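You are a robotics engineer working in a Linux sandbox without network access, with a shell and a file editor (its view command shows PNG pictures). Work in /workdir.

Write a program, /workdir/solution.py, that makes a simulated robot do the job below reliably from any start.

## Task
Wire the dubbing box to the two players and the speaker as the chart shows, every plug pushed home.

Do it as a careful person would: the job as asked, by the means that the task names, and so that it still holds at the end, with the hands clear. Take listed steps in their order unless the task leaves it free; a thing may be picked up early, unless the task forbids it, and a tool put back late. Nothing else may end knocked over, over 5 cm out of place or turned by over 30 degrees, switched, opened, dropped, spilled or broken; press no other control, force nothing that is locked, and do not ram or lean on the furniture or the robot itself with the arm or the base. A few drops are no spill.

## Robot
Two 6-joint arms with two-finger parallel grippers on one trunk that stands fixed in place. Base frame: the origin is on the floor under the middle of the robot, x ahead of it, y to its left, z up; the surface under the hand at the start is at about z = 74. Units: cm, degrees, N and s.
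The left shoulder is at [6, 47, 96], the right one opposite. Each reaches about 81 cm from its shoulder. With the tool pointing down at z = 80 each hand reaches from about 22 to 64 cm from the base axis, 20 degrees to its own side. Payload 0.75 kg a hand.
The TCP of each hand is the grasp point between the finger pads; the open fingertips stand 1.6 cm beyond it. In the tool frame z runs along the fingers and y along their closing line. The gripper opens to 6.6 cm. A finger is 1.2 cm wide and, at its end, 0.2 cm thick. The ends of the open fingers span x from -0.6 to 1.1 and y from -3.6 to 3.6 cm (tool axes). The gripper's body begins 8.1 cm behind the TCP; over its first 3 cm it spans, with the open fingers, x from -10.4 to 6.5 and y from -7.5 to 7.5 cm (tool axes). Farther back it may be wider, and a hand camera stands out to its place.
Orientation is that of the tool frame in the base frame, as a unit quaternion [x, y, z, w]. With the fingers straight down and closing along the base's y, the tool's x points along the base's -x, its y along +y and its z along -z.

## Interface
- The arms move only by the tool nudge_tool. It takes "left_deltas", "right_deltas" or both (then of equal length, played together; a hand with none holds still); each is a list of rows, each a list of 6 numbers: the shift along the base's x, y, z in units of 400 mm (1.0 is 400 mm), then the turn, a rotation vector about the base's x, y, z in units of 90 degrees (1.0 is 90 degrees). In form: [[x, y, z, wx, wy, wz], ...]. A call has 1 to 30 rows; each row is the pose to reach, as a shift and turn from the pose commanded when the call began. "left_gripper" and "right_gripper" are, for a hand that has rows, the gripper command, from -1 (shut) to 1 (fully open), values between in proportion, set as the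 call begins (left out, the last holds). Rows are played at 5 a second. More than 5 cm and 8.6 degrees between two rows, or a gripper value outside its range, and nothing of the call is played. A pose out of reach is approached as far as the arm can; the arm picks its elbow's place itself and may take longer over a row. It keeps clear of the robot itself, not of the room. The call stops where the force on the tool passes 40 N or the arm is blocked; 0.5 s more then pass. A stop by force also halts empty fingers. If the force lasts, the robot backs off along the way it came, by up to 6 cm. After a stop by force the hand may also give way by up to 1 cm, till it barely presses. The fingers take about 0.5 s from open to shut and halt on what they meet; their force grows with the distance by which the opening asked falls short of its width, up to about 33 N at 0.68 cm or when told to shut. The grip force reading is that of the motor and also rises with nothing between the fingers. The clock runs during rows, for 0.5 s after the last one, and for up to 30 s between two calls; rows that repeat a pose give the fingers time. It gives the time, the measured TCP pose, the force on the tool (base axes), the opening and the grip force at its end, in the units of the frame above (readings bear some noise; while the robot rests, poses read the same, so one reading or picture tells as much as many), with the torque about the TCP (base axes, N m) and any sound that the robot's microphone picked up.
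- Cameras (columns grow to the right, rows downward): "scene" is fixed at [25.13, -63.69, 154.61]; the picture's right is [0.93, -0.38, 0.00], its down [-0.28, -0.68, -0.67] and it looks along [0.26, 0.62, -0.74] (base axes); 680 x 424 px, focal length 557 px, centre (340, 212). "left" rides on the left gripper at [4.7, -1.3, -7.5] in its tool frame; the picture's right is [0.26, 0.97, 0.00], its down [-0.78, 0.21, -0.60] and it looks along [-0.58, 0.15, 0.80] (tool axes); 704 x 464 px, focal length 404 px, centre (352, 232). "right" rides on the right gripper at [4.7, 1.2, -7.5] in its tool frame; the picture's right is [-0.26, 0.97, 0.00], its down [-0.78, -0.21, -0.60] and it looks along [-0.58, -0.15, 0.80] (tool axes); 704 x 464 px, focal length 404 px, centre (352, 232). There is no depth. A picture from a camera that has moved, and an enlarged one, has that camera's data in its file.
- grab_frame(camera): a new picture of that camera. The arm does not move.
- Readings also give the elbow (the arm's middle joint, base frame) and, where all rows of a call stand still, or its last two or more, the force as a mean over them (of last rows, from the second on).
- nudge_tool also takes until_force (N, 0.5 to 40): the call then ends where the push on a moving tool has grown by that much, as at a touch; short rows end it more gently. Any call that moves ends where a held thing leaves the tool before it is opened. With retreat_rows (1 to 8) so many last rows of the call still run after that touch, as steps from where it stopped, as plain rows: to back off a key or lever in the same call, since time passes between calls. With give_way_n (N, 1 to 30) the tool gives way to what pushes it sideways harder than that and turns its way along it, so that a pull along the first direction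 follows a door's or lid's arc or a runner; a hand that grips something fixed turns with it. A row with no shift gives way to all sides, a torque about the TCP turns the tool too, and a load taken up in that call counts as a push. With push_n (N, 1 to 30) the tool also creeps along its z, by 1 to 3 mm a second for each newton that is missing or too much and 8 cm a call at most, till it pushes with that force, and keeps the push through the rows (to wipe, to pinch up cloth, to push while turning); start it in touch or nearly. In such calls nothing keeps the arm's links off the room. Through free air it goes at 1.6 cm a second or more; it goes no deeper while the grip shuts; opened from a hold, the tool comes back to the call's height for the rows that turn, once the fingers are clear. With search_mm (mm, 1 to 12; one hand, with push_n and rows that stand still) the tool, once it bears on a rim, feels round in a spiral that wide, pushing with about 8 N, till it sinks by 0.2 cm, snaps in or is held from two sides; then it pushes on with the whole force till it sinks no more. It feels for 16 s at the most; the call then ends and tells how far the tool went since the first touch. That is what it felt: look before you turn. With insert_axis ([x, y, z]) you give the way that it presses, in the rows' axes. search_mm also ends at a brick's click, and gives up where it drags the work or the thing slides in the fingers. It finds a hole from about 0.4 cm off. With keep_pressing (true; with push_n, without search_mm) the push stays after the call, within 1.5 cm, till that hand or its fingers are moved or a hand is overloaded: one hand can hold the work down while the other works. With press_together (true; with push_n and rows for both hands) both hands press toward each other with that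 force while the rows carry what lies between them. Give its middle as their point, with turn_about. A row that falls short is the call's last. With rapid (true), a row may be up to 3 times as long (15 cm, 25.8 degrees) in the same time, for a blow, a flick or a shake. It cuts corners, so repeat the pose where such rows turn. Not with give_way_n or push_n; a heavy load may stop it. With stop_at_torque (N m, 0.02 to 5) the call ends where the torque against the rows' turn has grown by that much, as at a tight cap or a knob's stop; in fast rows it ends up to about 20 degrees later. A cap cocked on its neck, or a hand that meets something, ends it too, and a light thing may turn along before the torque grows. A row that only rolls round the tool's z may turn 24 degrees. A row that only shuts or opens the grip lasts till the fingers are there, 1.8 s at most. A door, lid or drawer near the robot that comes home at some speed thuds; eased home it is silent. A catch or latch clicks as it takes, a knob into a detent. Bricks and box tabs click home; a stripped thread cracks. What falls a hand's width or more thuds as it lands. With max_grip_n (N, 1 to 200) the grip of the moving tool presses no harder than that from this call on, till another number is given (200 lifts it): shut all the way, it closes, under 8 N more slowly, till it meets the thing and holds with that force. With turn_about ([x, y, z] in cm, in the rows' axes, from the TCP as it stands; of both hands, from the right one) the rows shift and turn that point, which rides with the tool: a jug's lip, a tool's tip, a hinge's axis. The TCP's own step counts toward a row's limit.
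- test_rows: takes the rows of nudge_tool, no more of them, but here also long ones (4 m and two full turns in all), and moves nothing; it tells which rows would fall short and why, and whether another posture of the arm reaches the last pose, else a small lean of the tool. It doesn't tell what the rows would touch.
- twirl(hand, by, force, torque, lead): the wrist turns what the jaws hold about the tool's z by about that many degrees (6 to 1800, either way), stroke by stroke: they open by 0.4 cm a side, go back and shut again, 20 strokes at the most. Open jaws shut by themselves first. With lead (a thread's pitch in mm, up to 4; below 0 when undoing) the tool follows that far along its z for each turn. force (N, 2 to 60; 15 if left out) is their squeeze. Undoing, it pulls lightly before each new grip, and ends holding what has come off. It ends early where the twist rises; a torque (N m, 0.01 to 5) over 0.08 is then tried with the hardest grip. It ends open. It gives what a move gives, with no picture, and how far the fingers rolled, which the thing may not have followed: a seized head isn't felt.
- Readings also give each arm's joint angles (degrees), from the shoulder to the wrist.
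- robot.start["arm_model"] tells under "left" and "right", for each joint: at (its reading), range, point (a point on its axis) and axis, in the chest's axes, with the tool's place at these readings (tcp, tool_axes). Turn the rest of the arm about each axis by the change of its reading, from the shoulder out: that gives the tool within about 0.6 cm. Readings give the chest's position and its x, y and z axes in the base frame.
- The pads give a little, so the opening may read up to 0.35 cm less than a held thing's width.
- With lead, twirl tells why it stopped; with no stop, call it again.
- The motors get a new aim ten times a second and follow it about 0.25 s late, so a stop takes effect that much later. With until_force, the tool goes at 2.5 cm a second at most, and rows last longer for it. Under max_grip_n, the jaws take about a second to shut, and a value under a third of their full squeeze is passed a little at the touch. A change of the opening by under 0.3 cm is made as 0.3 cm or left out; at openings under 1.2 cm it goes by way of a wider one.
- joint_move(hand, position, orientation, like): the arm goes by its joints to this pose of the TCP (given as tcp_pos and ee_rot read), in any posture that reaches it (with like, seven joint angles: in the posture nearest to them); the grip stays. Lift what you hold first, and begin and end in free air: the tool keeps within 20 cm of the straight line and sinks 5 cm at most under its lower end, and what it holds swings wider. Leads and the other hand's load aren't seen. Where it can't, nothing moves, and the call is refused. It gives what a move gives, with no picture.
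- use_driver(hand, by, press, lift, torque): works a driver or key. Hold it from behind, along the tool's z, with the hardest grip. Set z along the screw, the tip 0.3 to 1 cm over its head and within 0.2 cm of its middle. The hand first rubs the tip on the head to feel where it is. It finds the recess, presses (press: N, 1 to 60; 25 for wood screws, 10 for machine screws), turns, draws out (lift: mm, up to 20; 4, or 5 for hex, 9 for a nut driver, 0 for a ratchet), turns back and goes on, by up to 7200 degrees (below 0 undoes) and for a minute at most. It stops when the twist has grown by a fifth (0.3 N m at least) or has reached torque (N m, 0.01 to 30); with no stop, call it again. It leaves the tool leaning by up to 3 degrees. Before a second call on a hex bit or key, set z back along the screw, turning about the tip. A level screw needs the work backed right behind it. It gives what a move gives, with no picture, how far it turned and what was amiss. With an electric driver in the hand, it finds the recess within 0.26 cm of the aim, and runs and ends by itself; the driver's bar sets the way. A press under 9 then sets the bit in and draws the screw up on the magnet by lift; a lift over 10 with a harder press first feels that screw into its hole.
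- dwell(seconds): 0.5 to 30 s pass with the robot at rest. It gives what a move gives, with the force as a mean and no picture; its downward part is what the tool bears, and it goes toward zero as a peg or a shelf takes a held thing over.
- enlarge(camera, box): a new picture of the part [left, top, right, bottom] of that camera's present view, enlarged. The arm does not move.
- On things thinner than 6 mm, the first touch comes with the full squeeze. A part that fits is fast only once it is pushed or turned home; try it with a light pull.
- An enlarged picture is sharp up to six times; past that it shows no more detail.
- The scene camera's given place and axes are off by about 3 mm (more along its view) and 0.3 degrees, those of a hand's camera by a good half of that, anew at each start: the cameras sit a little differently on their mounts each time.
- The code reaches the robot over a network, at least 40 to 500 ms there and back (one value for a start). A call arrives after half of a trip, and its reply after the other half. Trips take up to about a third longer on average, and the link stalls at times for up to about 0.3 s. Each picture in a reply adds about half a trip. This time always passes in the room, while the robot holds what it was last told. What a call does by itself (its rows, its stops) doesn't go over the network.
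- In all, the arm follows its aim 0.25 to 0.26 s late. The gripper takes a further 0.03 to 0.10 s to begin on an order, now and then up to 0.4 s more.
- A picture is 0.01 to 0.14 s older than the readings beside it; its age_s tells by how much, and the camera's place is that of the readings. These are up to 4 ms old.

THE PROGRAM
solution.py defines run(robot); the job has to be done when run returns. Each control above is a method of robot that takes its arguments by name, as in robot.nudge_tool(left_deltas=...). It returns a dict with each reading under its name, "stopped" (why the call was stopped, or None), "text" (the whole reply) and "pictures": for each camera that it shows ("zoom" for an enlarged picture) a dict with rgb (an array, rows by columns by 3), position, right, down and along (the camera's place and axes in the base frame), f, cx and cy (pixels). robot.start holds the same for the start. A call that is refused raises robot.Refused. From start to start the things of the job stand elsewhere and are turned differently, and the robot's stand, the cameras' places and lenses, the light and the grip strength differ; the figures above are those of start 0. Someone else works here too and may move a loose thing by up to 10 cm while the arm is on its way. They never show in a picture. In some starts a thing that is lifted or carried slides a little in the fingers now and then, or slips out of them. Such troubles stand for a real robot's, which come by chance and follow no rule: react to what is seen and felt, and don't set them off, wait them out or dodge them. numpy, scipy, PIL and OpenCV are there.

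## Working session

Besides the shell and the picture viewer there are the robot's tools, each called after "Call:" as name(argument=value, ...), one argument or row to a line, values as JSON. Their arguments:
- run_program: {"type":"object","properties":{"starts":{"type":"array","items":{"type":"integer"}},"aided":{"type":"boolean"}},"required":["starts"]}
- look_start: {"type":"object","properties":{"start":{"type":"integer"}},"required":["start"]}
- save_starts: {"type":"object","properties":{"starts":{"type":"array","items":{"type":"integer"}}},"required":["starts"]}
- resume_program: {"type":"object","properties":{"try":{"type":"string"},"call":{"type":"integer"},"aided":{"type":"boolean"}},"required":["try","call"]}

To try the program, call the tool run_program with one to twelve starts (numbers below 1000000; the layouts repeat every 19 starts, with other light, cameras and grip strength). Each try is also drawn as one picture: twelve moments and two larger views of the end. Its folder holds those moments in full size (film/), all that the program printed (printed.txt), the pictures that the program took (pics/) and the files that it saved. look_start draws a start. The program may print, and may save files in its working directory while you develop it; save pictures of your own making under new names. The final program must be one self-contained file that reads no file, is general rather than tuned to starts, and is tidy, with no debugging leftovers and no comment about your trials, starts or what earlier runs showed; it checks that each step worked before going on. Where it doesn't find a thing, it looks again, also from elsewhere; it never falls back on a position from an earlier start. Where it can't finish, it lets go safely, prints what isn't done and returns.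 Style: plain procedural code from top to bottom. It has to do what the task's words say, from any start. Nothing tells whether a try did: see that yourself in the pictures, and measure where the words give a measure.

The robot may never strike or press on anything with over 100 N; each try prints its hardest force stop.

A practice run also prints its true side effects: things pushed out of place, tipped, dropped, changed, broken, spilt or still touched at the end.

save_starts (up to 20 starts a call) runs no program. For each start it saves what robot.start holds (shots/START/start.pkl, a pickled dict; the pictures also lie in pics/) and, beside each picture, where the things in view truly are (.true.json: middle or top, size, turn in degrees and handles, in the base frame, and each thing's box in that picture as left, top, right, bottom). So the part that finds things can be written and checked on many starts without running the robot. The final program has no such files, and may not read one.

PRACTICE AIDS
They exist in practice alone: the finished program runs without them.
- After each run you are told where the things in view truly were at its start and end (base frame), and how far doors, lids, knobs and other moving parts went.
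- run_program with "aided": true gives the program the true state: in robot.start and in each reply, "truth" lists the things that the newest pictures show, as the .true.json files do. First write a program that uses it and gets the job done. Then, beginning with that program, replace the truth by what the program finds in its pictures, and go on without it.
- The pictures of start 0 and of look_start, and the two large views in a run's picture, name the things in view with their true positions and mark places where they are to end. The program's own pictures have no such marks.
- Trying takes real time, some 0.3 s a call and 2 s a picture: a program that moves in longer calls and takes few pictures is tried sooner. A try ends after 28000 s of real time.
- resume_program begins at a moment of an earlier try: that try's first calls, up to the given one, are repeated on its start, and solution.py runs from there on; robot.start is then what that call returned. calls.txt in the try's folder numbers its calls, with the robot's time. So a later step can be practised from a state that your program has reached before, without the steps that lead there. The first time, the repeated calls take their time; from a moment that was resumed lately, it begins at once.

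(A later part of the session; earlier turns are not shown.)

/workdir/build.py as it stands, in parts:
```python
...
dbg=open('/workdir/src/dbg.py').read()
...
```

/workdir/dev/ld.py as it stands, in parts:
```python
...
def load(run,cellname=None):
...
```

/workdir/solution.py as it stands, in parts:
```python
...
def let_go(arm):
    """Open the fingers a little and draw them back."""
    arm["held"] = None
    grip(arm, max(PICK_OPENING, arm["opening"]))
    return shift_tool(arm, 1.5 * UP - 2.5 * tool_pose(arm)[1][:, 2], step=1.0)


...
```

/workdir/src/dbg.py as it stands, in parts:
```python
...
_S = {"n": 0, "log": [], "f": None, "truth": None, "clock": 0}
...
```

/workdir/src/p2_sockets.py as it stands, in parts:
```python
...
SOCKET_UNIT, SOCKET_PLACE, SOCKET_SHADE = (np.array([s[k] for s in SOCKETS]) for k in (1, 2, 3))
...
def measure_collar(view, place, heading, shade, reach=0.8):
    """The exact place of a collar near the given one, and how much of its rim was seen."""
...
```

```bash
cd /workdir && cat src/p5_handling.py src/p6_job.py src/dbg.py build.py dev/ld.py dev/mont.py
```

```text
# ---------------------------------------------------------------- planning grasps

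PLUGGING_LEANS = np.radians([25, 31, 37, 20])       # between the fingers and the normal to a plug that can be pushed in
OTHER_LEANS = np.radians([12, 0, -12, -25])
PICK_OPENING = 2.3


def lean_of(held):
    return np.arctan2(held["axis"][2], -held["axis"][0])


def ideal_hold(lean, backwards=False, along=-0.3):
    """A plug's pose in the tool frame when it is taken with this lean, so far along its body."""
    axis = np.array([-np.cos(lean), 0, np.sin(lean)]) * (-1 if backwards else 1)
    return {"middle": GRIP_POINT - along * axis, "axis": axis}


def holding_pose(held, middle, axis, roll):
    """The tool pose that gives a held plug this middle and axis, with the hand rolled about the plug."""
    in_tool = unit([0, 1, 0] - held["axis"][1] * held["axis"]) * -np.sign(held["axis"][0])
    in_room = turn_matrix(roll * axis) @ unit(np.cross(UP, axis))
    axes = np.stack([axis, in_room, np.cross(axis, in_room)], 1) @ [held["axis"], in_tool, np.cross(held["axis"], in_tool)]
    return middle - axes @ held["middle"], axes


def above_table(cell, p, axes, gap):
    """The tool pose, raised if need be till the open fingertips are that far above the table."""
    lowest = (p + hand_points(PICK_OPENING)[:8] @ axes.T)[:, 2].min()
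    return p + max(cell["table"] + gap - lowest, 0) * UP, axes


def best_roll(cell, arm, held, middle, axis, rolls, price):
    """The cost and the roll of the best way to hold a plug at a pose; price is the cost of a radian's roll, squared."""
    points, best = hand_points(PICK_OPENING), (np.inf, 0.0)
    for roll in sorted(np.radians(rolls), key=abs):
        if price * roll**2 < best[0]:
            p, axes = holding_pose(held, middle, axis, roll)
            cost = price * roll**2 + 0.5 * awkwardness(cell, arm, p - 2 * axis + 2 * UP, axes)
            if cost < best[0]:
                best = min(best, (cost + awkwardness(cell, arm, p, axes, points), roll))
    return best


def picking(cell, arm, held, plug):
    return best_roll(cell, arm, held, plug["middle"], plug["axis"], (0, 7, -7, 14, -14), 40)


def plugging(cell, arm, held, k):
    axis = level(cell["units"][SOCKET_UNIT[k], 2])
    return best_roll(cell, arm, held, cell["sockets"][k] - BODY_FRONT * axis, axis, range(-45, 46, 5), 3)


def plan_move(cell, plugs, sockets):
    """Choose the plug to take next, the arm and grasp for it, and its socket.

    Where the arm that can reach a socket can't take the plug as it lies, the plug is first laid down elsewhere."""
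    arms = cell["arms"].values()
    goals = [{"cost": plugging(cell, arm, ideal_hold(lean), k)[0] + 3 * abs(lean - PLUGGING_LEANS[0]),
              "plugger": arm, "lean": lean, "socket": k} for arm, lean, k in product(arms, PLUGGING_LEANS, sockets)]
    goals = [goal for goal in goals if goal["cost"] < min(g["cost"] for g in goals if g["socket"] == goal["socket"]) + 3]
    plans = []
    for plug in plugs if goals else []:
        def far(goal):
            return 0.02 * np.linalg.norm(plug["middle"] - cell["sockets"][goal["socket"]])

        options = []
        for goal in goals:
            cost, roll = picking(cell, goal["plugger"], ideal_hold(goal["lean"]), plug)
            options.append(dict(goal, cost=goal["cost"] + far(goal) + cost, arm=goal["plugger"], direct=True,
                                grasp=(goal["lean"], False, roll)))
        if min(option["cost"] for option in options) == np.inf:
            goal = min(goals, key=lambda goal: goal["cost"] + 4 * far(goal))
            for arm, lean, backwards in product(arms, np.r_[PLUGGING_LEANS, OTHER_LEANS], (False, True)):
                cost, roll = picking(cell, arm, ideal_hold(lean, backwards), plug)
                options.append(dict(goal, cost=cost + abs(lean - 0.4) + 2 * backwards - 5 + 9 * (arm is goal["plugger"]),
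                                    arm=arm, direct=False, grasp=(lean, backwards, roll)))
        plan = dict(min(options, key=lambda option: option["cost"]), plug=plug)
        plan["cost"] += 10 * (1 - plug["sureness"]) + 8 * plug["failures"]
        plans.append(plan)
    return min(plans, key=lambda plan: plan["cost"], default=None)


def plan_laying(cell, arm, plan):
    """A free place and a pose in which to lay the held plug down, for the plugging arm to take it from there."""
    colour, origin = plan["plug"]["colour"], plan["plug"]["middle"]
    ends = cell["sockets"][list(cell["wiring"][colour])]
    fixed = [cell["sockets"][k] for k in cell["wiring"][colour] if k in cell["plugged"]]
    others = [spot for spots in cell["last seen"].values() for spot in spots]
    options = []
    for x, y, heading in product(middle_line(cell) + np.arange(-9, 10, 3), range(-30, 31, 4), np.radians(range(-90, 91, 30))):
        spot = np.array([x, y, cell["table"] + BODY_RADIUS])
        tethered = any(np.linalg.norm(spot - end) > max(np.linalg.norm(origin - end) - 3, np.linalg.norm(ends[0] - ends[1]) + 12)
                       for end in fixed)
        trailing = unit(spot - origin + 6 * plan["plug"]["axis"])
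        cost = 0.02 * np.linalg.norm(spot - origin) + 0.05 * np.linalg.norm(spot - cell["sockets"][plan["socket"]])
        cost += 0.25 * max(18 - clearance(cell, spot), 0) + 0.8 * (1 - trailing @ level(heading)) + 20 * tethered
        options.append((cost + sum(0.6 * max(8 - np.linalg.norm(spot - other), 0) for other in others), spot, heading))
    best = (np.inf, None, None)
    for cost, spot, heading in sorted(options, key=lambda option: option[0]):
        if cost > best[0] - 0.3:
            break
        laying, roll = best_roll(cell, arm, arm["held"], spot, level(heading), range(-36, 37, 12), 3)
        cost += laying
        for swing, weight in ((0, 0.6), (0.6, 0.25), (-0.6, 0.25)):
            if cost < best[0]:
                taking = picking(cell, plan["plugger"], ideal_hold(plan["lean"]), {"middle": spot, "axis": level(heading + swing)})
                cost += weight * (min(taking[0], 6) if swing else taking[0])
        if cost < best[0]:
            best = (cost, spot, holding_pose(arm["held"], spot, level(heading), roll))
            chosen = (np.degrees(heading), np.degrees(roll))  #DBG
    if best[1] is not None: D("  lay at", best[1], np.array(chosen), "cost", best[0])  #DBG
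    return best[1:]


# ---------------------------------------------------------------- taking and laying down

def look_down(cell, spot):
    """A picture of the table round a spot, by whichever arm has the better view of it."""
    options = [(vantage(cell, arm, spot, 28, 0, np.radians(-12), FULL_OPENING), arm) for arm in cell["arms"].values()
               if arm["side"] * spot[1] > -16]
    (cost, p, axes), arm = min(options, key=lambda option: option[0][0] + 1.5 * option[1]["parked"])
    return look(arm) if cost < np.inf and travel(cell, arm, p, axes, FULL_OPENING) else None


def loose_plugs(cell, view, colour):
    """The plugs of a colour in a picture, without those that sit in sockets."""
    seated = [cell["sockets"][k] - BODY_FRONT * level(cell["units"][SOCKET_UNIT[k], 2]) for k in cell["plugged"]]
    return [plug for plug in find_lying(cell, view, colour)
            if all(np.linalg.norm(np.cross(spot - view["at"], unit(plug["middle"] - view["at"]))) > 1.3 for spot in seated)]


def look_closely(cell, arm, plug, backwards):
    """The plug as seen from just above it, or None if it is not there."""
    heading = bearing(plug["axis"]) + np.pi * backwards
    cost, p, axes = vantage(cell, arm, plug["middle"], 15, heading, 0, 5.0)
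    if cost == np.inf or not travel(cell, arm, p, axes, 5.0):
        return None
    found = loose_plugs(cell, look(arm), plug["colour"])
    D("  close", cost, [(f["middle"], int(np.degrees(bearing(f["axis"]))), round(float(f["sureness"]), 2)) for f in found], TRUE(plug["colour"]))  #DBG
    found = [(np.linalg.norm(other["middle"] - plug["middle"]), other) for other in found]
    gap, nearest = min(found, key=lambda pair: pair[0] - 10 * pair[1]["sureness"], default=(np.inf, None))
    return dict(nearest, failures=plug["failures"]) if gap < 5 else None


def grip_place(plug):
    """How far along its body a plug is best taken, and how much of other cords lies in the fingers' way there."""
    view = plug["sights"][0][0]
    mask = lead_mask(view, view["f"] / np.linalg.norm(view["at"] - plug["middle"]))
    places = np.array([-0.3, -0.6, 0.0, -0.9, -1.15])
    taken = np.array([clutter(view, mask, plug["middle"] + s * plug["axis"], plug["axis"], 0.85) for s in places])
    best = np.argmin(taken + 0.1 * np.abs(places + 0.3))
    return places[best], taken[best]


def pick_up(cell, arm, plug, lean, backwards, roll):
    """Take a lying plug by its body and lift it."""
    along, taken = grip_place(plug)
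    held = dict(ideal_hold(lean, backwards, along), colour=plug["colour"])
    p, axes = holding_pose(held, plug["middle"], plug["axis"], roll)
    if not travel(cell, arm, p + 1.3 * (UP - axes[:, 2]), axes, 3.0):
        return False
    view = look(arm)
    sight = (view, colour_signal(view, plug["colour"])[0])
    again = fit_lying(cell, plug["sights"] + [sight], plug["colour"], plug["middle"], plug["axis"])
    D("  pick along", along, "clutter", taken, "refit", again["middle"] - plug["middle"], "h", again["middle"][2] - cell["table"], "pitch", again["axis"][2], again["match"], plug["match"])  #DBG
    if again["match"] < 0.62 * plug["match"]:
        return False
    p, axes = above_table(cell, *holding_pose(held, again["middle"] - 0.1 * UP, again["axis"], roll), -0.3)
    for _ in range(3):
        if not move(arm, (p + 1.4 * UP, axes), opening=PICK_OPENING):
            return False
        if abs((tool_pose(arm)[0] - p - 1.4 * UP) @ axes[:, 1]) < 0.2:
            break
    if not move(arm, (p, axes), step=0.6, load=np.zeros(6)):
        return False
    short = (tool_pose(arm)[0] - p)[2]
    D("  down", tool_pose(arm)[0] - p, arm["force"])  #DBG
    if short > 0.65 or not grip(arm, 0) or not 0.95 < arm["opening"] < 1.4:
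        D("  bad grip", short, arm["opening"])  #DBG
        let_go(arm)
        return False
    arm["held"] = dict(held, middle=held["middle"] - max(short, 0) * UP @ axes)
    return shift_tool(arm, 2 * (UP - axes[:, 2]), step=1.0) and measure_held(arm)


def let_go(arm):
    """Open the fingers a little and draw them back."""
    arm["held"] = None
    grip(arm, max(PICK_OPENING, arm["opening"]))
    return shift_tool(arm, 1.5 * UP - 2.5 * tool_pose(arm)[1][:, 2], step=1.0)


def lay_down(cell, arm, plan):
    """Lay the held plug on the table: at a handy place, or failing that, where the hand is."""
    spot, pose = plan_laying(cell, arm, plan)
    if pose is None or not travel(cell, arm, pose[0] + 3 * UP, pose[1]):
        p, axes = tool_pose(arm)
        shift_tool(arm, np.array([np.clip(middle_line(cell) - p[0], -6, 6), 0, 0]))
        p = tool_pose(arm)[0]
        spot = np.r_[p[:2], cell["table"] + BODY_RADIUS]
        pose = (spot, axes)
    move(arm, above_table(cell, *pose, 0.4), step=0.8, load=np.zeros(6))
    cell["last seen"][arm["held"]["colour"]].append(spot)
    let_go(arm)


def tow(cell, plug):
    """Draw a plug that can't be taken as it lies out into the open by its cord."""
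    view = look_down(cell, plug["middle"] - 7 * plug["axis"])
    if view is None:
        return False
    cord = trace_cord(cell, view, plug)
    mask = lead_mask(view, view["f"] / (view["at"][2] - cell["table"]))
    options = []
    for k in range(2, len(cord) - 1):
        piece = {"middle": cord[k] + 0.3 * UP, "axis": unit(cord[k - 1] - cord[k + 1])}
        cost = 0.15 * k + 10 * clutter(view, mask, cord[k], piece["axis"], 0.6)
        for arm, lean, backwards in product(cell["arms"].values(), np.radians([0, 20, -20]), (False, True)):
            if all(cost < option[0] for option in options):
                held = ideal_hold(lean, backwards, 0.0)
                taking, roll = best_roll(cell, arm, held, piece["middle"], piece["axis"], (0, 6, -6), 80)
                options.append((cost + taking + abs(lean) + 0.5 * arm["parked"], k, arm, piece,
                                holding_pose(held, piece["middle"], piece["axis"], roll)))
    cost, k, arm, piece, (p, axes) = min(options, key=lambda option: option[0], default=[np.inf] * 4 + [(0, 0)])
    D("  tow", len(cord), cost, k, piece)  #DBG
    if cost == np.inf:
        return False
    points, pulls = hand_points(PICK_OPENING), []
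    for length, heading in product((9, 13, 17), np.radians(range(0, 360, 20))):
        pull = length * level(heading)
        towards = piece["middle"] + pull - plug["middle"]
        drawn = max(np.linalg.norm(towards) - k + SLEEVE_END, 0)
        after = plug["middle"] + drawn * unit(towards)
        cost = max(awkwardness(cell, arm, p + part * pull + lift * UP, axes, points) for part, lift in ((0.4, 2), (1, 0)))
        pulls.append((cost + 0.3 * max(abs(after[0] - middle_line(cell)) - 4, 0) + 0.5 * max(7 - drawn, 0)
                      + 0.1 * max(12 - abs(after[1]), abs(after[1]) - 35, 0) + 0.08 * length, pull))
    cost, pull = min(pulls, key=lambda option: option[0])
    D("  pull", cost, pull)  #DBG
    if cost == np.inf or not travel(cell, arm, p + 2.5 * UP, axes, PICK_OPENING):
        return False
    p, axes = above_table(cell, p - UP, axes, -0.3)
    taken = move(arm, (p + UP, axes)) and move(arm, (p, axes), step=0.5, load=np.zeros(6)) and grip(arm, 0)
    D("  cord grip", tool_pose(arm)[0] - p, arm["opening"], arm["force"])  #DBG
    if taken and 0.08 < arm["opening"] < 0.5:
        taken = move(arm, (p + 2 * UP, axes), (p + pull + 2 * UP, axes), (p + pull + UP, axes), step=1.2)
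        cell["last seen"][plug["colour"]].append(plug["middle"] + 0.7 * pull)
    return let_go(arm) and taken


# ---------------------------------------------------------------- plugging in

def sits_well(held):
    """Whether a plug sits deep enough in the fingers, and stands out of them far enough, to be pushed in."""
    offset = GRIP_POINT - held["middle"]
    along = offset @ held["axis"]
    return -1.45 < along < 0.35 and (offset - along * held["axis"])[2] > -0.6 and 0.2 < lean_of(held) < 0.85


def pin_offset(arm, socket):
    """Where the held plug's tip is from the socket's mouth: into the panel, to the left, up."""
    p, axes = tool_pose(arm)
    return (p + axes @ (arm["held"]["middle"] + PIN_TIP * arm["held"]["axis"]) - socket["place"]) @ socket["axes"]


def pin_pose(arm, socket, offset):
    into = socket["axes"][:, 0]
    return holding_pose(arm["held"], socket["place"] + socket["axes"] @ offset - PIN_TIP * into, into, socket["roll"])


def press(arm, socket, offset, force, step=0.25):
    """Move the held plug's tip to that offset from the socket's mouth, pushing inward with so many newtons more."""
    tip = arm["held"]["middle"] + PIN_TIP * arm["held"]["axis"]
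    done = move(arm, pin_pose(arm, socket, offset), step=step, load=lead_for(arm, tip, force * socket["axes"][:, 0]))
    socket["snapped"] |= "snap" in arm["told"]
    D("    press", force, pin_offset(arm, socket), arm["force"] @ socket["axes"])  #DBG
    return done


def ease_off(arm):
    follow(arm, [joints(arm)] * 4, load=np.zeros(6))


def enter(arm, socket):
    """Line the pin up with the hole and start it in."""
    for _ in range(6):
        if not move(arm, pin_pose(arm, socket, [-0.35, 0, 0])):
            return False
        D("    hover", pin_offset(arm, socket))  #DBG
        if np.linalg.norm(pin_offset(arm, socket)[1:]) < 0.08:
            break
    for force in (1.5, 4, 7):
        if not press(arm, socket, [0.6, 0, 0], force, step=0.5):
            return False
        depth, *aside = pin_offset(arm, socket)
        if depth > 0.55:
            return True
        if np.linalg.norm(aside) > 0.28:
            break
    return depth > 0.4


def push_home(arm, socket):
    """Push harder step by step till the plug snaps home."""
    force = 4.0
    for _ in range(14):
        last = socket["snapped"]
        before = pin_offset(arm, socket)
        force += 2
        if not press(arm, socket, before + [0.4, 0, 0], force) or last or force > 28:
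            break
        force += 2 * (pin_offset(arm, socket)[0] - before[0] < 0.2 and not socket["snapped"])
    ease_off(arm)


def plug_in(cell, arm, k):
    """Carry the held plug to a socket, push it home and let go of it."""
    heading = cell["units"][SOCKET_UNIT[k], 2]
    socket = {"place": cell["sockets"][k], "axes": about(2, heading), "snapped": False}
    into, panel = level(heading), None
    for attempt in range(6):
        cost, socket["roll"] = plugging(cell, arm, arm["held"], k)
        if cost == np.inf or not sits_well(arm["held"]):
            D("  can't plug", cost, sits_well(arm["held"]))  #DBG
            return False
        standoff = np.array([-1.5, -0.55 * arm["side"], -0.6])
        pose = pin_pose(arm, socket, about(0, socket["roll"]) @ standoff)
        if attempt == 0 and not travel(cell, arm, pose[0] - 2 * into + 2 * UP, pose[1]):
            return False
        if not (arm["opening"] > 0.9 and move(arm, pose) and measure_held(arm) and sits_well(arm["held"])):
            return False
        view = look_enlarged(arm, socket["place"], 3.0)
        place, seen = measure_collar(view, socket["place"], heading, SOCKET_SHADE[k])
        D("  collar", SOCKET_NAME[k], (place - cell["sockets"][k]) @ socket["axes"], seen, "roll", np.degrees(socket["roll"]), "cost", cost, np.degrees(joints(arm)).round())  #DBG
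        if seen < 0.33:
            continue
        ray = unit(place - view["at"])
        socket["place"] = place + ray * (0.15 if panel is None else (panel - place @ into) / (ray @ into))
        if enter(arm, socket):
            push_home(arm, socket)
            measure_held(arm)
            D("  HOME", arm["hand"], arm["held"]["colour"], k, attempt, socket["snapped"], pin_offset(arm, socket))  #DBG
            if socket["snapped"]:
                cell["plugged"].add(k)
                let_go(arm)
                return True
        else:
            ease_off(arm)
            look_enlarged(arm, socket["place"], 3.0)  #DBG
            panel = socket["place"] @ into + np.clip(pin_offset(arm, socket)[0] - 0.03, -0.3, 0.3)
        press(arm, socket, pin_offset(arm, socket) * [0, 1, 1] - [1, 0, 0], 0, step=0.5)
    return False


# ---------------------------------------------------------------- the job

# The wiring chart: each lead's two sockets. The leads are listed in the order in which they are laid.
CHART = {"red": ("tape RIGHT", "port 1"), "white": ("tape LEFT", "port 2"), "yellow": ("video VIDEO", "port 6"),
         "blue": ("video LEFT", "port 5"), "orange": ("video RIGHT", "port 4"), "green": ("speaker INPUT", "port 3")}

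# Poses of the left hand from which it surveys the units (x, y, z, heading, lean, roll); the right hand's are mirrored.
SURVEY = [(28, 38, 97, 0, 10, 0), (28, 25, 100, -40, 0, 0), (30, 20, 92, -45, 25, 0),
          (31, 2, 92, -15, 20, -30), (30, 10, 95, 35, 10, 0), (30, 22, 90, 0, 25, 15)]


def survey(cell):
    """Look at the units from several sides with both hands; find the sockets and the arms' errors."""
    for arm in cell["arms"].values():
        arm["parked"] = move(arm, parking_pose(arm), step=3.5, opening=FULL_OPENING)
    cell["views"] = []
    for arm in cell["arms"].values():
        views = []
        for pose in np.array(SURVEY) * [1, arm["side"], 1, arm["side"], 1, arm["side"]]:
            move(arm, (pose[:3], tool_frame(*np.radians(pose[3:]))), step=3.5)
            views.append(look(arm))
            views[-1]["collars"] = find_collars(views[-1])
        arm["parked"] = move(arm, parking_pose(arm), step=3.5)
        arm["cast"] = white_balance(views)
        cell["views"] += views
    ok = calibrate(cell)
    D("survey", ok, "table", cell["table"], cell["sightings"], (cell["units"] * [1, 1, 57.3]).ravel(), cell["fit"][1].mean())  #DBG
    for a in cell["arms"].values(): D("   ", a["error"] * np.r_[[57.3] * 6, 1, 1, 1, [57.3] * 3])  #DBG
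    return ok and np.bincount(SOCKET_UNIT, cell["sightings"]).min() >= 2


def table_spots(cell):
    return [np.array([middle_line(cell) - 3, y, cell["table"]]) for y in (34, 14, -6, -24, -42)]


def find_plugs(cell, colour, count, mirages):
    """Look for a lead's loose plugs: where they were last seen and, if none is there, all over the table."""
    spots = cell["last seen"][colour]
    plugs, visited = [], []
    elsewhere = sorted(table_spots(cell), key=lambda spot: min([np.linalg.norm(spot - s) for s in spots] + [99]))
    for number, spot in enumerate(spots[::-1] + elsewhere + [spot + [8, 9, 0] for spot in elsewhere]):
        sure = sum(plug["sureness"] > 0.8 for plug in plugs)
        if sure >= count or (sure and number >= len(spots)) or (plugs and number >= len(spots) + 2):
            break
        if all(np.linalg.norm(spot - other) > 8 for other in visited):
            visited.append(spot)
            view = look_down(cell, spot)
            for plug in loose_plugs(cell, view, colour) if view else []:
                same = [other for other in plugs if np.linalg.norm(plug["middle"] - other["middle"]) < 1.2]
                if plug["sureness"] > 0.9 or all(np.linalg.norm(plug["middle"] - other) > 1.5 for other in mirages):
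                    if not same:
                        plugs.append(plug)
                    elif plug["sureness"] > same[0]["sureness"]:
                        same[0].update(plug)
    plugs = sorted(plugs, key=lambda plug: -plug["sureness"])
    D(" found", colour, len(visited), [(f["middle"].round(1), int(np.degrees(bearing(f["axis"]))), round(float(f["sureness"]), 2)) for f in plugs], TRUE(colour))  #DBG
    return plugs[:count]


def wire_lead(cell, colour):
    """Plug in the ends of one lead that are still loose."""
    mirages, failed = [], []
    for _ in range(12):
        SAVE(cell)  #DBG
        sockets = [k for k in cell["wiring"][colour] if k not in cell["plugged"]]
        plugs = find_plugs(cell, colour, len(sockets), mirages) if sockets else []
        for plug in plugs:
            plug["failures"] = sum(np.linalg.norm(plug["middle"] - spot) < 2 for spot in failed)
        plan = plan_move(cell, plugs, sockets)
        if plan is None:
            return
        plug, arm = plan["plug"], plan["arm"]
        cell["last seen"][colour] = [other["middle"] for other in plugs if other is not plug] + [plug["middle"]]
        if plan["cost"] < np.inf:
            plug = look_closely(cell, arm, plug, plan["grasp"][1])
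            if plug is None:
                mirages.append(plan["plug"]["middle"])
                continue
            plan = plan_move(cell, [plug], sockets)
        D(" PLAN", colour, plan["arm"]["hand"], "direct" if plan["direct"] else "for " + plan["plugger"]["hand"], SOCKET_NAME[plan["socket"]], np.degrees(plan["grasp"]), plan["cost"])  #DBG
        if plan["cost"] == np.inf or plug["failures"] % 3 == 2:
            tow(cell, plug)
            failed.append(plug["middle"])
            continue
        if plan["arm"] is not arm:
            arm = plan["arm"]
            plug = look_closely(cell, arm, plug, plan["grasp"][1])
        if plug and pick_up(cell, arm, plug, *plan["grasp"]):
            if plan["direct"] and plug_in(cell, arm, plan["socket"]):
                cell["last seen"][colour].pop()
        else:
            failed.append(plan["plug"]["middle"])
        if arm["held"] and arm["opening"] > 0.15:
            cell["last seen"][colour].pop()
            lay_down(cell, arm, plan)
        elif arm["held"]:
            D(" LOST")  #DBG
            cell["last seen"][colour].append(np.r_[(tool_pose(arm)[0] + plug["middle"])[:2] / 2, cell["table"]])
            let_go(arm)


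def run(robot):
    cell = {"arms": {hand: new_arm(robot, hand) for hand in HANDS}, "table": 74.0, "plugged": set(),
            "wiring": {colour: [SOCKET_NAME.index(name) for name in names] for colour, names in CHART.items()},
            "last seen": {colour: [] for colour in CHART}}
    survey(cell)
    for spot in table_spots(cell):
        view = look_down(cell, spot)
        for colour in CHART if view else []:
            cell["last seen"][colour] += [plug["middle"] for plug in find_lying(cell, view, colour) if plug["sureness"] > 0.8]
    for colour in CHART:
        wire_lead(cell, colour)
    for arm in cell["arms"].values():
        park(cell, arm)
    D("END", sorted(cell["plugged"]), len(cell["plugged"]), "cpu", time.process_time())  #DBG

import pickle, time, traceback
np.set_printoptions(precision=2, suppress=True, linewidth=220)
_S = {"n": 0, "log": [], "f": None, "truth": None, "clock": 0}
def D(*a):
    a = [round(float(x), 2) if isinstance(x, (float, np.floating)) else x for x in a]
    import re
    t = " ".join(str(x) for x in a).replace("array(", "").replace("]),", "]")
    t = t[:5] + re.sub(r"\s+", " ", t[5:]).replace("[ ", "[").replace(" ]", "]").replace(" ,", ",")
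    print("[%d %.0fs]" % (_S["n"], _S["clock"]), t, file=_S["f"], flush=True)
class _Proxy:
    def __init__(s, robot): s._r = robot; s.start = robot.start; s.Refused = robot.Refused
    def __getattr__(s, name):
        def call(**kw):
            r = getattr(s._r, name)(**kw)
            _S["n"] += 1; _S["truth"] = r.get("truth"); _S["clock"] = r.get("clock", _S["clock"])
            e = {k: v for k, v in r.items() if k != "pictures"}
            e["pictures"] = {c: dict(p, rgb=cv2.imencode(".jpg", np.ascontiguousarray(p["rgb"][:, :, ::-1]), [1, 96, cv2.IMWRITE_JPEG_SAMPLING_FACTOR, cv2.IMWRITE_JPEG_SAMPLING_FACTOR_444])[1]) for c, p in r["pictures"].items()}
            _S["log"].append((_S["n"], name, kw, e))
            return r
        return call
def KEEP(name, value): _S["log"].append((_S["n"], "keep", name, pickle.loads(pickle.dumps(value))))
def logged(fn):
    def wrapped(robot):
        _S["f"] = open("dbg.txt", "w"); _S["truth"] = robot.start.get("truth")
        try: fn(_Proxy(robot))
        except Exception:
            D(traceback.format_exc()); raise
        finally: pickle.dump((robot.start, _S["log"]), open("log.pkl", "wb"))
    return wrapped
def SAVE(cell, name=None):
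    robots = [a.pop("robot") for a in cell["arms"].values()]
    for v in cell["views"]: v.pop("rgb", None)
    pickle.dump(cell, open("cell_%s.pkl" % (name or _S["n"]), "wb"))
    for a, r in zip(cell["arms"].values(), robots): a["robot"] = r
def LOAD(robot, path):
    cell = pickle.load(open("/workdir/runs/" + path, "rb")); r = robot.dwell(seconds=0.5)
    for a in cell["arms"].values(): a["robot"] = robot; take_readings(a, r); a.setdefault("aim", a["read"])
    return cell
def TRUE(colour): return [t["centre"] for t in (_S["truth"] or []) if t["name"] == colour + " plug"] or ""
def START(): 
    import os; return int(os.getcwd().split("start")[-1].split("_")[0])
import sys,glob,re
# python3 build.py [main-file|final]
parts=sorted(glob.glob('/workdir/src/p*.py')); txt=''.join(open(p).read() for p in parts)
arg=sys.argv[1] if len(sys.argv)>1 else None
dbg=open('/workdir/src/dbg.py').read()
open('/workdir/dev/sol.py','w').write(txt+dbg)
if arg=='final':
    open('/workdir/solution.py','w').write(''.join(l for l in txt.splitlines(True) if '#DBG' not in l).rstrip()+'\n')
elif arg=='dev': open('/workdir/solution.py','w').write(txt+dbg+'\nrun=logged(run)\n')
elif arg: open('/workdir/solution.py','w').write(txt+dbg+open(arg).read()+'\nrun=logged(run)\n')
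from sol import *
from mont import mont
import glob
class Rb: pass
def load(run,cellname=None):
    d=glob.glob('/workdir/runs/'+run)[0]
    st,log=pickle.load(open(d+'/log.pkl','rb'))
    cs=sorted(glob.glob(d+'/cell_*.pkl'),key=lambda f:int(f.split('_')[-1][:-4]))
    cell=pickle.load(open('/workdir/runs/'+cellname if cellname else cs[-1],'rb')); V={}
    for n,name,kw,e in log:
        if name=='keep': continue
        if 'left_tcp_pos' in e or 'right_tcp_pos' in e:
            for a in cell['arms'].values():
                if a['hand']+'_tcp_pos' in e: take_readings(a,e)
        if e['pictures'] and kw['camera']!='scene':
            p=dict(list(e['pictures'].values())[0]); jpg=p['rgb']
            v=make_view(cell['arms'][kw['camera']],p); v['jpg']=jpg; v['truth']=e.get('truth'); v['n']=n; V[n]=Lazy(v); del V[n]['rgb']
    return cell,V,log
class Lazy(dict):
    def __missing__(s,k):
        if k=='rgb': return np.ascontiguousarray(cv2.imdecode(s['jpg'],1)[:,:,::-1])
        raise KeyError(k)
import sys,cv2,numpy as np,glob,os
def mont(ims,out,cols=2,scale=1.0,labels=None):
    H=max(i.shape[0] for i in ims); W=max(i.shape[1] for i in ims); L=[]
    for k,i in enumerate(ims):
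        if i.ndim==2: i=cv2.cvtColor(i,cv2.COLOR_GRAY2BGR)
        c=np.zeros((H,W,3),np.uint8); c[:i.shape[0],:i.shape[1]]=i
        c=cv2.resize(c,None,fx=scale,fy=scale,interpolation=cv2.INTER_AREA if scale<1 else cv2.INTER_CUBIC)
        if labels: cv2.putText(c,str(labels[k]),(3,14),0,0.5,(0,255,255),1)
        L.append(c)
    while len(L)%cols: L.append(np.zeros_like(L[0]))
    cv2.imwrite(out,np.vstack([np.hstack(L[i:i+cols]) for i in range(0,len(L),cols)]))
if __name__=='__main__':
    d,cols,scale=sys.argv[1],int(sys.argv[2]),float(sys.argv[3])
    fs=sorted(glob.glob(d+'/pics/*.png'),key=lambda f:(int(os.path.basename(f).split('_')[0]),f)); fs=[f for f in fs if not os.path.basename(f).startswith('000_')]
    sel=[fs[int(i)] for i in sys.argv[4:]] or fs
    mont([cv2.imread(f) if 'scene' in f else cv2.imread(f)[::-1,::-1] for f in sel],'/workdir/view/m.png',cols,scale,[os.path.basename(f) for f in sel])
```

View /workdir/start0/pics/000_scene.png

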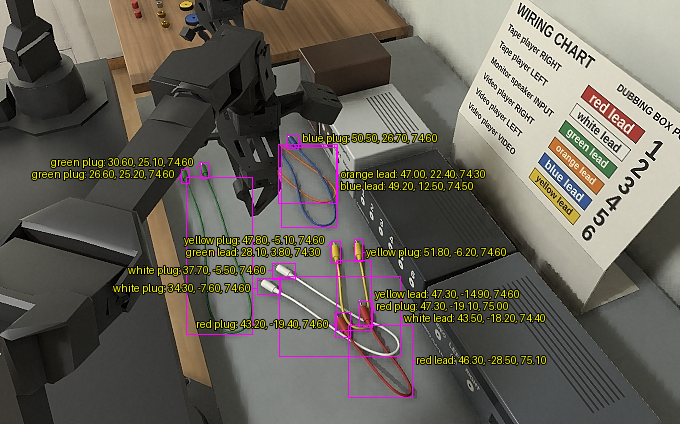

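```bash
cd /workdir && python3 build.py dev
```

```text
(no output)
```

Call:
run_program(
  starts=[1,0,13,8],
  aided=true,
)

```text
start 1: the program crashed; ended at 83 s after 55 calls; force stops 0; side effects: copy red lead a is still touched; copy white lead is still touched; picture: runs/012_start1/film.png
truly, at the start (base frame, cm): green lead middle [28.3, 4.2, 74.3]; green plug middle [25.9, 25.5, 74.6], turned 3.0 degrees; green plug middle [29.9, 25.6, 74.6], turned 3.0 degrees; white lead middle [42.1, -24.5, 74.3]; white plug middle [34.3, -12.9, 74.6], turned 27.0 degrees; white plug middle [37.8, -11.1, 74.6], turned 27.0 degrees; red lead middle [50.3, -27.8, 74.9]; red plug middle [43.6, -20.8, 74.6], turned 27.0 degrees; red plug middle [47.1, -19.0, 74.6], turned 28.0 degrees; yellow lead middle [31.2, -31.1, 74.4]; yellow plug middle [30.6, -21.3, 74.8], turned -1.0 degrees; yellow plug middle [34.8, -22.0, 74.6], turned -11.0 degrees; blue lead middle [44.3, 11.9, 74.3]; blue plug middle [43.5, 26.1, 74.6], turned -2.0 degrees; blue plug middle [47.5, 25.9, 74.6], turned -3.0 degrees; orange lead middle [46.4, 18.2, 74.4]
truly, at the end (base frame, cm): green lead middle [28.3, 4.2, 74.3]; white lead middle [44.7, -11.4, 75.1]; white plug middle [33.4, -12.6, 74.7], turned 11.0 degrees; white plug middle [43.5, -4.2, 74.7], turned -69.0 degrees; red lead middle [46.5, -10.1, 75.7]; red plug middle [51.9, -3.1, 77.8], turned 93.0 degrees; red plug middle [53.1, -4.9, 74.7], turned -29.0 degrees; yellow lead middle [31.2, -31.1, 74.4]; yellow plug middle [30.6, -21.3, 74.8], turned -1.0 degrees; yellow plug middle [34.8, -22.0, 74.6], turned -11.0 degrees; blue lead middle [44.3, 11.9, 74.3]; blue plug middle [47.5, 25.9,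 74.6], turned -3.0 degrees; orange lead middle [46.4, 18.2, 74.4]; orange plug middle [37.0, 34.9, 74.6], turned 24.0 degrees; orange plug middle [40.7, 36.5, 74.6], turned 24.0 degrees; dubbing box middle [64.5, -13.5, 78.5], turned -90.0 degrees
Traceback (most recent call last):
  File "solution.py", line 1370, in wrapped
    try: fn(_Proxy(robot))
         ~~^^^^^^^^^^^^^^^
  File "solution.py", line 1341, in run
    wire_lead(cell, colour)
    ~~~~~~~~~^^^^^^^^^^^^^^
  File "solution.py", line 1318, in wire_lead
    if plan["direct"] and plug_in(cell, arm, plan["socket"]):
                          ~~~~~~~^^^^^^^^^^^^^^^^^^^^^^^^^^^
  File "solution.py", line 1208, in plug_in
    place, seen = measure_collar(view, socket["place"], heading, SOCKET_SHADE[k])
                  ~~~~~~~~~~~~~~^^^^^^^^^^^^^^^^^^^^^^^^^^^^^^^^^^^^^^^^^^^^^^^^^
  File "solution.py", line 469, in measure_collar
    votes = cv2.matchTemplate(slope, np.float32(-flat[middle, middle] / radius * ring / ring.sum()), cv2.TM_CCORR)
cv2.error: OpenCV(4.12.0) /io/opencv/modules/imgproc/src/templmatch.cpp:1168: error: (-215:Assertion failed) (depth == CV_8U || depth == CV_32F) && type == _templ.type() && _img.dims() <= 2 in function 'matchTemplate'

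start 0: the program crashed; ended at 141 s after 72 calls; force stops 0; side effects: copy red lead a is still touched; picture: runs/012_start0/film.png
truly, at the start (base frame, cm): green lead middle [28.1, 3.8, 74.3]; green plug middle [26.6, 25.2, 74.6], turned 0.0 degrees; green plug middle [30.6, 25.1, 74.6], turned 0.0 degrees; white lead middle [43.5, -18.2, 74.4]; white plug middle [34.3, -7.6, 74.6], turned 33.0 degrees; white plug middle [37.7, -5.5, 74.6], turned 32.0 degrees; red lead middle [46.3, -28.5, 75.1]; red plug middle [43.2, -19.4, 74.6], turned 2.0 degrees; red plug middle [47.3, -19.1, 75.0], turned 42.0 degrees; yellow lead middle [47.3, -14.9, 74.6]; yellow plug middle [47.8, -5.1, 74.6], turned -15.0 degrees; yellow plug middle [51.8, -6.2, 74.6], turned -15.0 degrees; blue lead middle [49.2, 12.5, 74.5]; blue plug middle [46.5, 26.3, 74.6], turned 7.0 degrees; blue plug middle [50.5, 26.7, 74.6], turned 7.0 degrees; orange lead middle [47.0, 22.4, 74.3]
truly, at the end (base frame, cm): green lead middle [28.1, 3.8, 74.3]; green plug middle [26.6, 25.2, 74.6], turned 0.0 degrees; green plug middle [30.6, 25.1, 74.6], turned 0.0 degrees; white lead middle [43.6, -18.0, 74.4]; white plug middle [36.3, -5.4, 74.6], turned -150.0 degrees; white plug middle [38.4, -6.2, 74.6], turned 33.0 degrees; red lead middle [42.2, -5.9, 75.9]; red plug middle [52.1, 2.1, 77.7], turned -96.0 degrees; red plug middle [49.1, -12.9, 74.7], turned -86.0 degrees; yellow lead middle [47.5, -14.8, 74.4]; yellow plug middle [47.9, -4.8, 74.7], turned -5.0 degrees; yellow plug middle [51.7, -6.3, 74.7], turned -10.0 degrees; blue lead middle [49.2, 12.5, 74.5]; blue plug middle [46.5, 26.3, 74.6], turned 7.0 degrees; blue plug middle [50.5, 26.7, 74.6],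 turned 7.0 degrees; orange lead middle [47.0, 22.4, 74.3]
Traceback (most recent call last):
  File "solution.py", line 1370, in wrapped
    try: fn(_Proxy(robot))
         ~~^^^^^^^^^^^^^^^
  File "solution.py", line 1341, in run
    wire_lead(cell, colour)
    ~~~~~~~~~^^^^^^^^^^^^^^
  File "solution.py", line 1318, in wire_lead
    if plan["direct"] and plug_in(cell, arm, plan["socket"]):
                          ~~~~~~~^^^^^^^^^^^^^^^^^^^^^^^^^^^
  File "solution.py", line 1208, in plug_in
    place, seen = measure_collar(view, socket["place"], heading, SOCKET_SHADE[k])
                  ~~~~~~~~~~~~~~^^^^^^^^^^^^^^^^^^^^^^^^^^^^^^^^^^^^^^^^^^^^^^^^^
  File "solution.py", line 469, in measure_collar
    votes = cv2.matchTemplate(slope, np.float32(-flat[middle, middle] / radius * ring / ring.sum()), cv2.TM_CCORR)
cv2.error: OpenCV(4.12.0) /io/opencv/modules/imgproc/src/templmatch.cpp:1168: error: (-215:Assertion failed) (depth == CV_8U || depth == CV_32F) && type == _templ.type() && _img.dims() <= 2 in function 'matchTemplate'

start 13: the program crashed; ended at 88 s after 55 calls; force stops 0; side effects: copy red lead a is still touched; picture: runs/012_start13/film.png
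truly, at the start (base frame, cm): green lead middle [22.2, -5.2, 74.3]; green plug middle [19.1, 16.0, 74.6], turned 5.0 degrees; green plug middle [23.1, 16.2, 74.6], turned 4.0 degrees; white lead middle [22.7, -47.8, 74.3]; white plug middle [22.9, -33.9, 74.6], turned -7.0 degrees; white plug middle [26.8, -34.4, 74.6], turned -8.0 degrees; red lead middle [43.9, -44.9, 74.3]; red plug middle [37.4, -37.5, 74.8], turned 36.0 degrees; red plug middle [41.0, -36.1, 74.9], turned 34.0 degrees; yellow lead middle [38.7, -29.5, 74.4]; yellow plug middle [31.3, -23.0, 74.6], turned 36.0 degrees; yellow plug middle [34.5, -20.7, 74.6], turned 36.0 degrees; blue lead middle [41.1, 11.9, 74.3]; blue plug middle [39.4, 26.0, 74.6], turned 0.0 degrees; blue plug middle [43.4, 26.0, 74.6], turned 0.0 degrees; orange lead middle [40.8, 11.9, 74.5]
truly, at the end (base frame, cm): green lead middle [22.2, -5.2, 74.3]; white lead middle [22.7, -47.8, 74.3]; white plug middle [22.9, -33.9, 74.6], turned -7.0 degrees; white plug middle [26.8, -34.4, 74.6], turned -8.0 degrees; red lead middle [37.2, -18.8, 75.8]; red plug middle [46.9, -8.3, 77.4], turned -92.0 degrees; red plug middle [38.1, -34.2, 74.7], turned -157.0 degrees; yellow lead middle [38.7, -29.4, 74.3]; yellow plug middle [31.3, -23.0, 74.7], turned 37.0 degrees; yellow plug middle [34.6, -20.6, 74.7], turned -146.0 degrees; blue lead middle [41.1, 11.9, 74.3]; blue plug middle [43.4, 26.0, 74.6], turned 0.0 degrees; orange lead middle [40.8, 11.9, 74.5]; dubbing box middle [59.5, -18.5, 78.5], turned -90.0 degrees; tape player middle [59.5, 5.5, 79.5], turned -90.0 degrees; monitor speaker middle [59.4, 21.3, 82.5], turned -90.0 degrees
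Traceback (most recent call last):
  File "solution.py", line 1370, in wrapped
    try: fn(_Proxy(robot))
         ~~^^^^^^^^^^^^^^^
  File "solution.py", line 1341, in run
    wire_lead(cell, colour)
    ~~~~~~~~~^^^^^^^^^^^^^^
  File "solution.py", line 1318, in wire_lead
    if plan["direct"] and plug_in(cell, arm, plan["socket"]):
                          ~~~~~~~^^^^^^^^^^^^^^^^^^^^^^^^^^^
  File "solution.py", line 1208, in plug_in
    place, seen = measure_collar(view, socket["place"], heading, SOCKET_SHADE[k])
                  ~~~~~~~~~~~~~~^^^^^^^^^^^^^^^^^^^^^^^^^^^^^^^^^^^^^^^^^^^^^^^^^
  File "solution.py", line 469, in measure_collar
    votes = cv2.matchTemplate(slope, np.float32(-flat[middle, middle] / radius * ring / ring.sum()), cv2.TM_CCORR)
cv2.error: OpenCV(4.12.0) /io/opencv/modules/imgproc/src/templmatch.cpp:1168: error: (-215:Assertion failed) (depth == CV_8U || depth == CV_32F) && type == _templ.type() && _img.dims() <= 2 in function 'matchTemplate'

start 8: the program crashed; ended at 76 s after 54 calls; force stops 0; side effects: copy red lead b is still touched; picture: runs/012_start8/film.png
truly, at the start (base frame, cm): green lead middle [22.9, 1.3, 74.3]; green plug middle [20.4, 22.6, 74.6], turned 3.0 degrees; green plug middle [24.4, 22.8, 74.6], turned 3.0 degrees; white lead middle [27.9, -37.4, 74.3]; white plug middle [22.8, -24.4, 74.6], turned 13.0 degrees; white plug middle [26.7, -23.5, 74.6], turned 12.0 degrees; red lead middle [34.9, -32.9, 74.7]; red plug middle [33.6, -23.2, 74.7], turned -6.0 degrees; red plug middle [37.6, -23.9, 74.6], turned -10.0 degrees; yellow lead middle [26.8, -42.4, 74.4]; yellow plug middle [22.6, -33.1, 74.9], turned 28.0 degrees; yellow plug middle [27.0, -33.1, 74.6], turned 9.0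 degrees; blue lead middle [45.5, 9.1, 74.3]; blue plug middle [41.4, 22.7, 74.6], turned 9.0 degrees; blue plug middle [45.4, 23.4, 74.6], turned 9.0 degrees; orange lead middle [31.4, 7.8, 74.3]
truly, at the end (base frame, cm): green lead middle [22.9, 1.3, 74.3]; green plug middle [20.4, 22.6, 74.6], turned 3.0 degrees; green plug middle [24.4, 22.8, 74.6], turned 3.0 degrees; white lead middle [27.9, -37.4, 74.3]; white plug middle [22.8, -24.4, 74.6], turned 13.0 degrees; white plug middle [26.7, -23.5, 74.6], turned 12.0 degrees; red lead middle [40.9, -20.0, 75.1]; red plug middle [29.3, -19.2, 74.8], turned 81.0 degrees; red plug middle [46.9, -12.9, 77.4], turned -92.0 degrees; yellow lead middle [26.8, -42.4, 74.4]; yellow plug middle [22.6, -33.1, 74.9], turned 28.0 degrees; yellow plug middle [27.0, -33.1, 74.6], turned 9.0 degrees; blue lead middle [45.5, 9.1, 74.3]; blue plug middle [41.4, 22.7, 74.6], turned 9.0 degrees; blue plug middle [45.4, 23.4, 74.6], turned 9.0 degrees; orange lead middle [31.4, 7.8, 74.3]
Traceback (most recent call last):
  File "solution.py", line 1370, in wrapped
    try: fn(_Proxy(robot))
         ~~^^^^^^^^^^^^^^^
  File "solution.py", line 1341, in run
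    wire_lead(cell, colour)
    ~~~~~~~~~^^^^^^^^^^^^^^
  File "solution.py", line 1318, in wire_lead
    if plan["direct"] and plug_in(cell, arm, plan["socket"]):
                          ~~~~~~~^^^^^^^^^^^^^^^^^^^^^^^^^^^
  File "solution.py", line 1208, in plug_in
    place, seen = measure_collar(view, socket["place"], heading, SOCKET_SHADE[k])
                  ~~~~~~~~~~~~~~^^^^^^^^^^^^^^^^^^^^^^^^^^^^^^^^^^^^^^^^^^^^^^^^^
  File "solution.py", line 469, in measure_collar
    votes = cv2.matchTemplate(slope, np.float32(-flat[middle, middle] / radius * ring / ring.sum()), cv2.TM_CCORR)
cv2.error: OpenCV(4.12.0) /io/opencv/modules/imgproc/src/templmatch.cpp:1168: error: (-215:Assertion failed) (depth == CV_8U || depth == CV_32F) && type == _templ.type() && _img.dims() <= 2 in function 'matchTemplate'
```

```bash
cd /workdir && for s in 1 0 13 8; do echo == $s; grep -v '^  ' runs/012_start$s/dbg.txt | cut -c1-260 | head -30; done
```

```text
== 1
[28 40s] survey True table 74.05 [6 4 3 6 4 4 4 5 5 3 3 3] [55.99 25.39 17.48 56.88 6.67 0.01 56.86 -13.56 -0.07 54.97 -37.63 -14.46] 1.0
[28 40s]     [ 0.84 0.01 -0.01 -2.8 -2. -0.32 -0.15 0.09 0.3 0.11 0.07 -0.01]
[28 40s]     [ 0.45 -0.01 0.29 -0.87 -3.45 2.42 -0.26 0.04 0.34 -0.02 -0.1 0.01]
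[41 60s]  found red 1 [([48., -19., 74.2] 117, 1.0), ([44.5, -20.8, 74.4] 115, 1.0)] [[43.6, -20.8, 74.6], [47.1, -19.0, 74.6]]
[43 65s]   close 0.0 [([44.45, -20.72, 74.46] 116, 1.0), ([47.93, -18.92, 74.43] 117, 0.8)] [[43.6, -20.8, 74.6], [47.1, -19.0, 74.6]]
[43 65s]  PLAN red right direct port 1 [25. 0. 0.] 1.52
[45 67s]   pick along -0.3 clutter 0.37 refit [0.01 -0.1 0.24] h 0.66 pitch -0.04 0.99 1.0
[48 71s]   down [-0.01 -0.12 0.04] [-6.6 -2.6 5.3]
[51 74s]   held [-0.3 -0.08 1.54] lean 21.38 skew 0.01 match 0.88 open 1.18
[54 82s]   held [-0.25 -0.07 1.45] lean 21.75 skew 0.01 match 1.0 open 1.18
[55 82s] Traceback (most recent call last): File "solution.py", line 1370, in wrapped try: fn(_Proxy(robot)) ~~^^^^^^^^^^^^^^^ File "solution.py", line 1341, in run wire_lead(cell, colour) ~~~~~~~~~^^^^^^^^^^^^^^ File "solution.py", line 1318, in wire_lead if 
== 0
[28 53s] survey True table 74.31 [4 3 2 6 6 5 5 3 4 4 3 3] [56.31 29.09 0.83 56.17 11.32 -0.56 55.96 -8.92 -0.58 55.1 -33.6 0.82] 1.0
[28 53s]     [ 0.51 -0.02 -0.12 -2.44 -0.64 -0.43 0.02 0.05 -0.09 0.11 -0.02 -0.01]
[28 53s]     [-1.64 -0.24 0.11 3.24 1.57 1.03 0.03 0.16 0.06 -0.03 -0.01 -0.01]
[41 77s]  found red 1 [([47.3, -19.5, 74.8] 86, 1.0), ([43., -19.7, 74.7] 93, 0.99), ([47., -21., 74.8] -110, 0.65)] [[43.2, -19.4, 74.6], [47.3, -19.1, 75.0]]
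[43 82s]   close 0.0 [([43.06, -19.62, 74.89] 93, 0.97), ([47.63, -19.98, 74.11] 92, 0.67)] [[43.2, -19.4, 74.6], [47.3, -19.1, 75.0]]
[43 82s]  PLAN red right direct port 1 [25. 0. 0.] 2.38
[45 85s]   pick along -1.15 clutter 0.57 refit [0.01 0.02 -0.05] h 0.52 pitch -0.01 0.94 0.94
[48 91s]   down [0.11 -0. 0.3] [-4.7 -4.4 8.3]
[51 94s]   held [-1.26 -0. 1.88] lean 26.24 skew 0.05 match 0.92 open 1.16
[51 94s]   can't plug 0.57 False
[51 94s]   lay at [36.63 2. 74.96] [90. 0.] cost 1.51
[59 113s]  found red 2 [([37., 1.6, 74.7] 88, 1.0), ([48.8, -13.5, 74.8] 42, 1.0)] [[37.0, 1.8, 74.7], [48.9, -13.2, 74.7]]
[61 120s]   close 0.0 [([37.09, 1.73, 74.89] 88, 1.0)] [[37.0, 1.8, 74.7], [48.9, -13.2, 74.7]]
[61 120s]  PLAN red right direct port 1 [25. 0. 0.] 1.92
[63 123s]   pick along -0.3 clutter 0.0 refit [0.01 0.02 -0.05] h 0.53 pitch 0.01 1.0 1.0
[65 127s]   down [0. -0.01 0.27] [-5.5 -6.7 2.8]
[68 131s]   held [0.06 -0.12 1.35] lean 26.02 skew 0.01 match 1.0 open 1.13
[71 139s]   held [0.09 -0.11 1.33] lean 26.22 skew 0.01 match 1.0 open 1.13
[72 139s] Traceback (most recent call last): File "solution.py", line 1370, in wrapped try: fn(_Proxy(robot)) ~~^^^^^^^^^^^^^^^ File "solution.py", line 1341, in run wire_lead(cell, colour) ~~~~~~~~~^^^^^^^^^^^^^^ File "solution.py", line 1318, in wire_lead if
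== 13
[28 44s] survey True table 74.15 [5 4 7 4 4 5 4 5 4 3 3 1] [51.01 19.74 0.68 51.06 1.71 -0.06 51.03 -18.54 -0.15 50.96 -42.56 -0.27] 1.0
[28 44s]     [-0.73 -0.43 0.65 0.71 -1.59 2.99 0.09 0.09 0.08 0.11 0.07 0.01]
[28 44s]     [-0.41 0.34 -0.3 0.45 0.67 0.67 -0.09 -0.05 0.16 0.19 -0.05 0.01]
[41 63s]  found red 1 [([37.4, -37.6, 74.4] 116, 0.99), ([41.1, -36.2, 74.3] 114, 0.99)] [[37.4, -37.5, 74.8], [41.0, -36.1, 74.9]]
[43 68s]   close 0.0 [([37.27, -37.51, 74.77] 116, 1.0), ([40.93, -35.98, 74.55] 114, 0.85)] [[37.4, -37.5, 74.8], [41.0, -36.1, 74.9]]
[43 68s]  PLAN red right direct port 1 [25. 0. 0.] 1.48
[45 71s]   pick along -0.3 clutter 0.12 refit [0. -0.04 0.08] h 0.7 pitch 0.11 1.0 1.0
[47 74s]   down [0.01 0.03 -0.03] [-7.4 0.5 4.9]
[50 77s]   held [-0.02 0.12 1.21] lean 22.78 skew 0.01 match 0.92 open 1.16
[54 88s]   held [0.02 0.12 1.13] lean 23.43 skew 0.01 match 0.92 open 1.16
[55 88s] Traceback (most recent call last): File "solution.py", line 1370, in wrapped try: fn(_Proxy(robot)) ~~^^^^^^^^^^^^^^^ File "solution.py", line 1341, in run wire_lead(cell, colour) ~~~~~~~~~^^^^^^^^^^^^^^ File "solution.py", line 1318, in wire_lead if 
== 8
[28 37s] survey True table 74.4 [5 7 5 4 3 4 4 4 3 3 1 1] [50.62 15.2 2.43 50.78 -2.52 0.56 50.98 -22.74 0.53 51.22 -46.76 0.46] 1.0
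[28 37s]     [-0.08 0.11 -0.08 2.15 1.96 0.56 0.12 0.17 -0.13 0.04 0. -0.02]
[28 37s]     [-0.33 -0.67 0.36 3.4 -0.78 2.01 0. 0.05 0.04 -0.25 -0.02 0.01]
[41 55s]  found red 1 [([33.6, -22.7, 74.7] 80, 1.0), ([37.5, -23.4, 74.7] 80, 1.0), ([37.5, -25.1, 74.9] -84, 0.63)] [[33.6, -23.2, 74.7], [37.6, -23.9, 74.6]]
[43 59s]   close 0.0 [([37.52, -23.25, 74.8] 79, 1.0), ([33.57, -22.63, 74.87] 80, 0.79), ([33.06, -24.23, 74.75] -114, 0.63)] [[33.6, -23.2, 74.7], [37.6, -23.9, 74.6]]
[43 59s]  PLAN red right direct port 1 [25. 0. 0.] 1.49
[45 62s]   pick along -1.15 clutter 0.16 refit [0. 0.01 -0.03] h 0.36 pitch 0.0 1.0 1.0
[47 65s]   down [0.01 -0.08 0.17] [-6.9 -5. 13.1]
[50 68s]   held [-0.63 0.08 1.67] lean 24.75 skew 0.02 match 0.72 open 1.15
[53 75s]   held [-0.63 0.08 1.68] lean 24.24 skew 0.02 match 0.72 open 1.15
[54 75s] Traceback (most recent call last): File "solution.py", line 1370, in wrapped try: fn(_Proxy(robot)) ~~^^^^^^^^^^^^^^^ File "solution.py", line 1341, in run wire_lead(cell, colour) ~~~~~~~~~^^^^^^^^^^^^^^ File "solution.py", line 1318, in wire_lead if 
```

```bash
cd /workdir && python3 - <<'E'
import re
p='src/p2_sockets.py'; s=open(p).read()
s=s.replace("votes = cv2.matchTemplate(slope, np.float32(","votes = cv2.matchTemplate(np.float32(slope), np.float32(")
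open(p,'w').write(s)
p='src/dbg.py'; s=open(p).read()
s+='''
def _guard(fn):
    def g(cell, *a):
        try: return fn(cell, *a)
        except Exception:
            print(traceback.format_exc(), file=_S["f"], flush=True)
            for arm in cell["arms"].values():
                if arm["held"]: let_go(arm)
    return g
wire_lead = _guard(wire_lead)
'''
open(p,'w').write(s)
E
python3 build.py dev && cd dev && python3 - <<'E'
from ld import *
cell,V,log=load('012_start1')
v=V[55]; k=3
print(measure_collar(v,cell['sockets'][k],cell['units'][2,2],SOCKET_SHADE[k]), cell['sockets'][k])
E
python3 -m pyflakes /workdir/solution.py 2>&1 | head
```

```text
(array([56.8 , -3.38, 78.13]), np.float64(1.0)) [56.87 -3.56 78.05]
python3.13: No module named pyflakes
```

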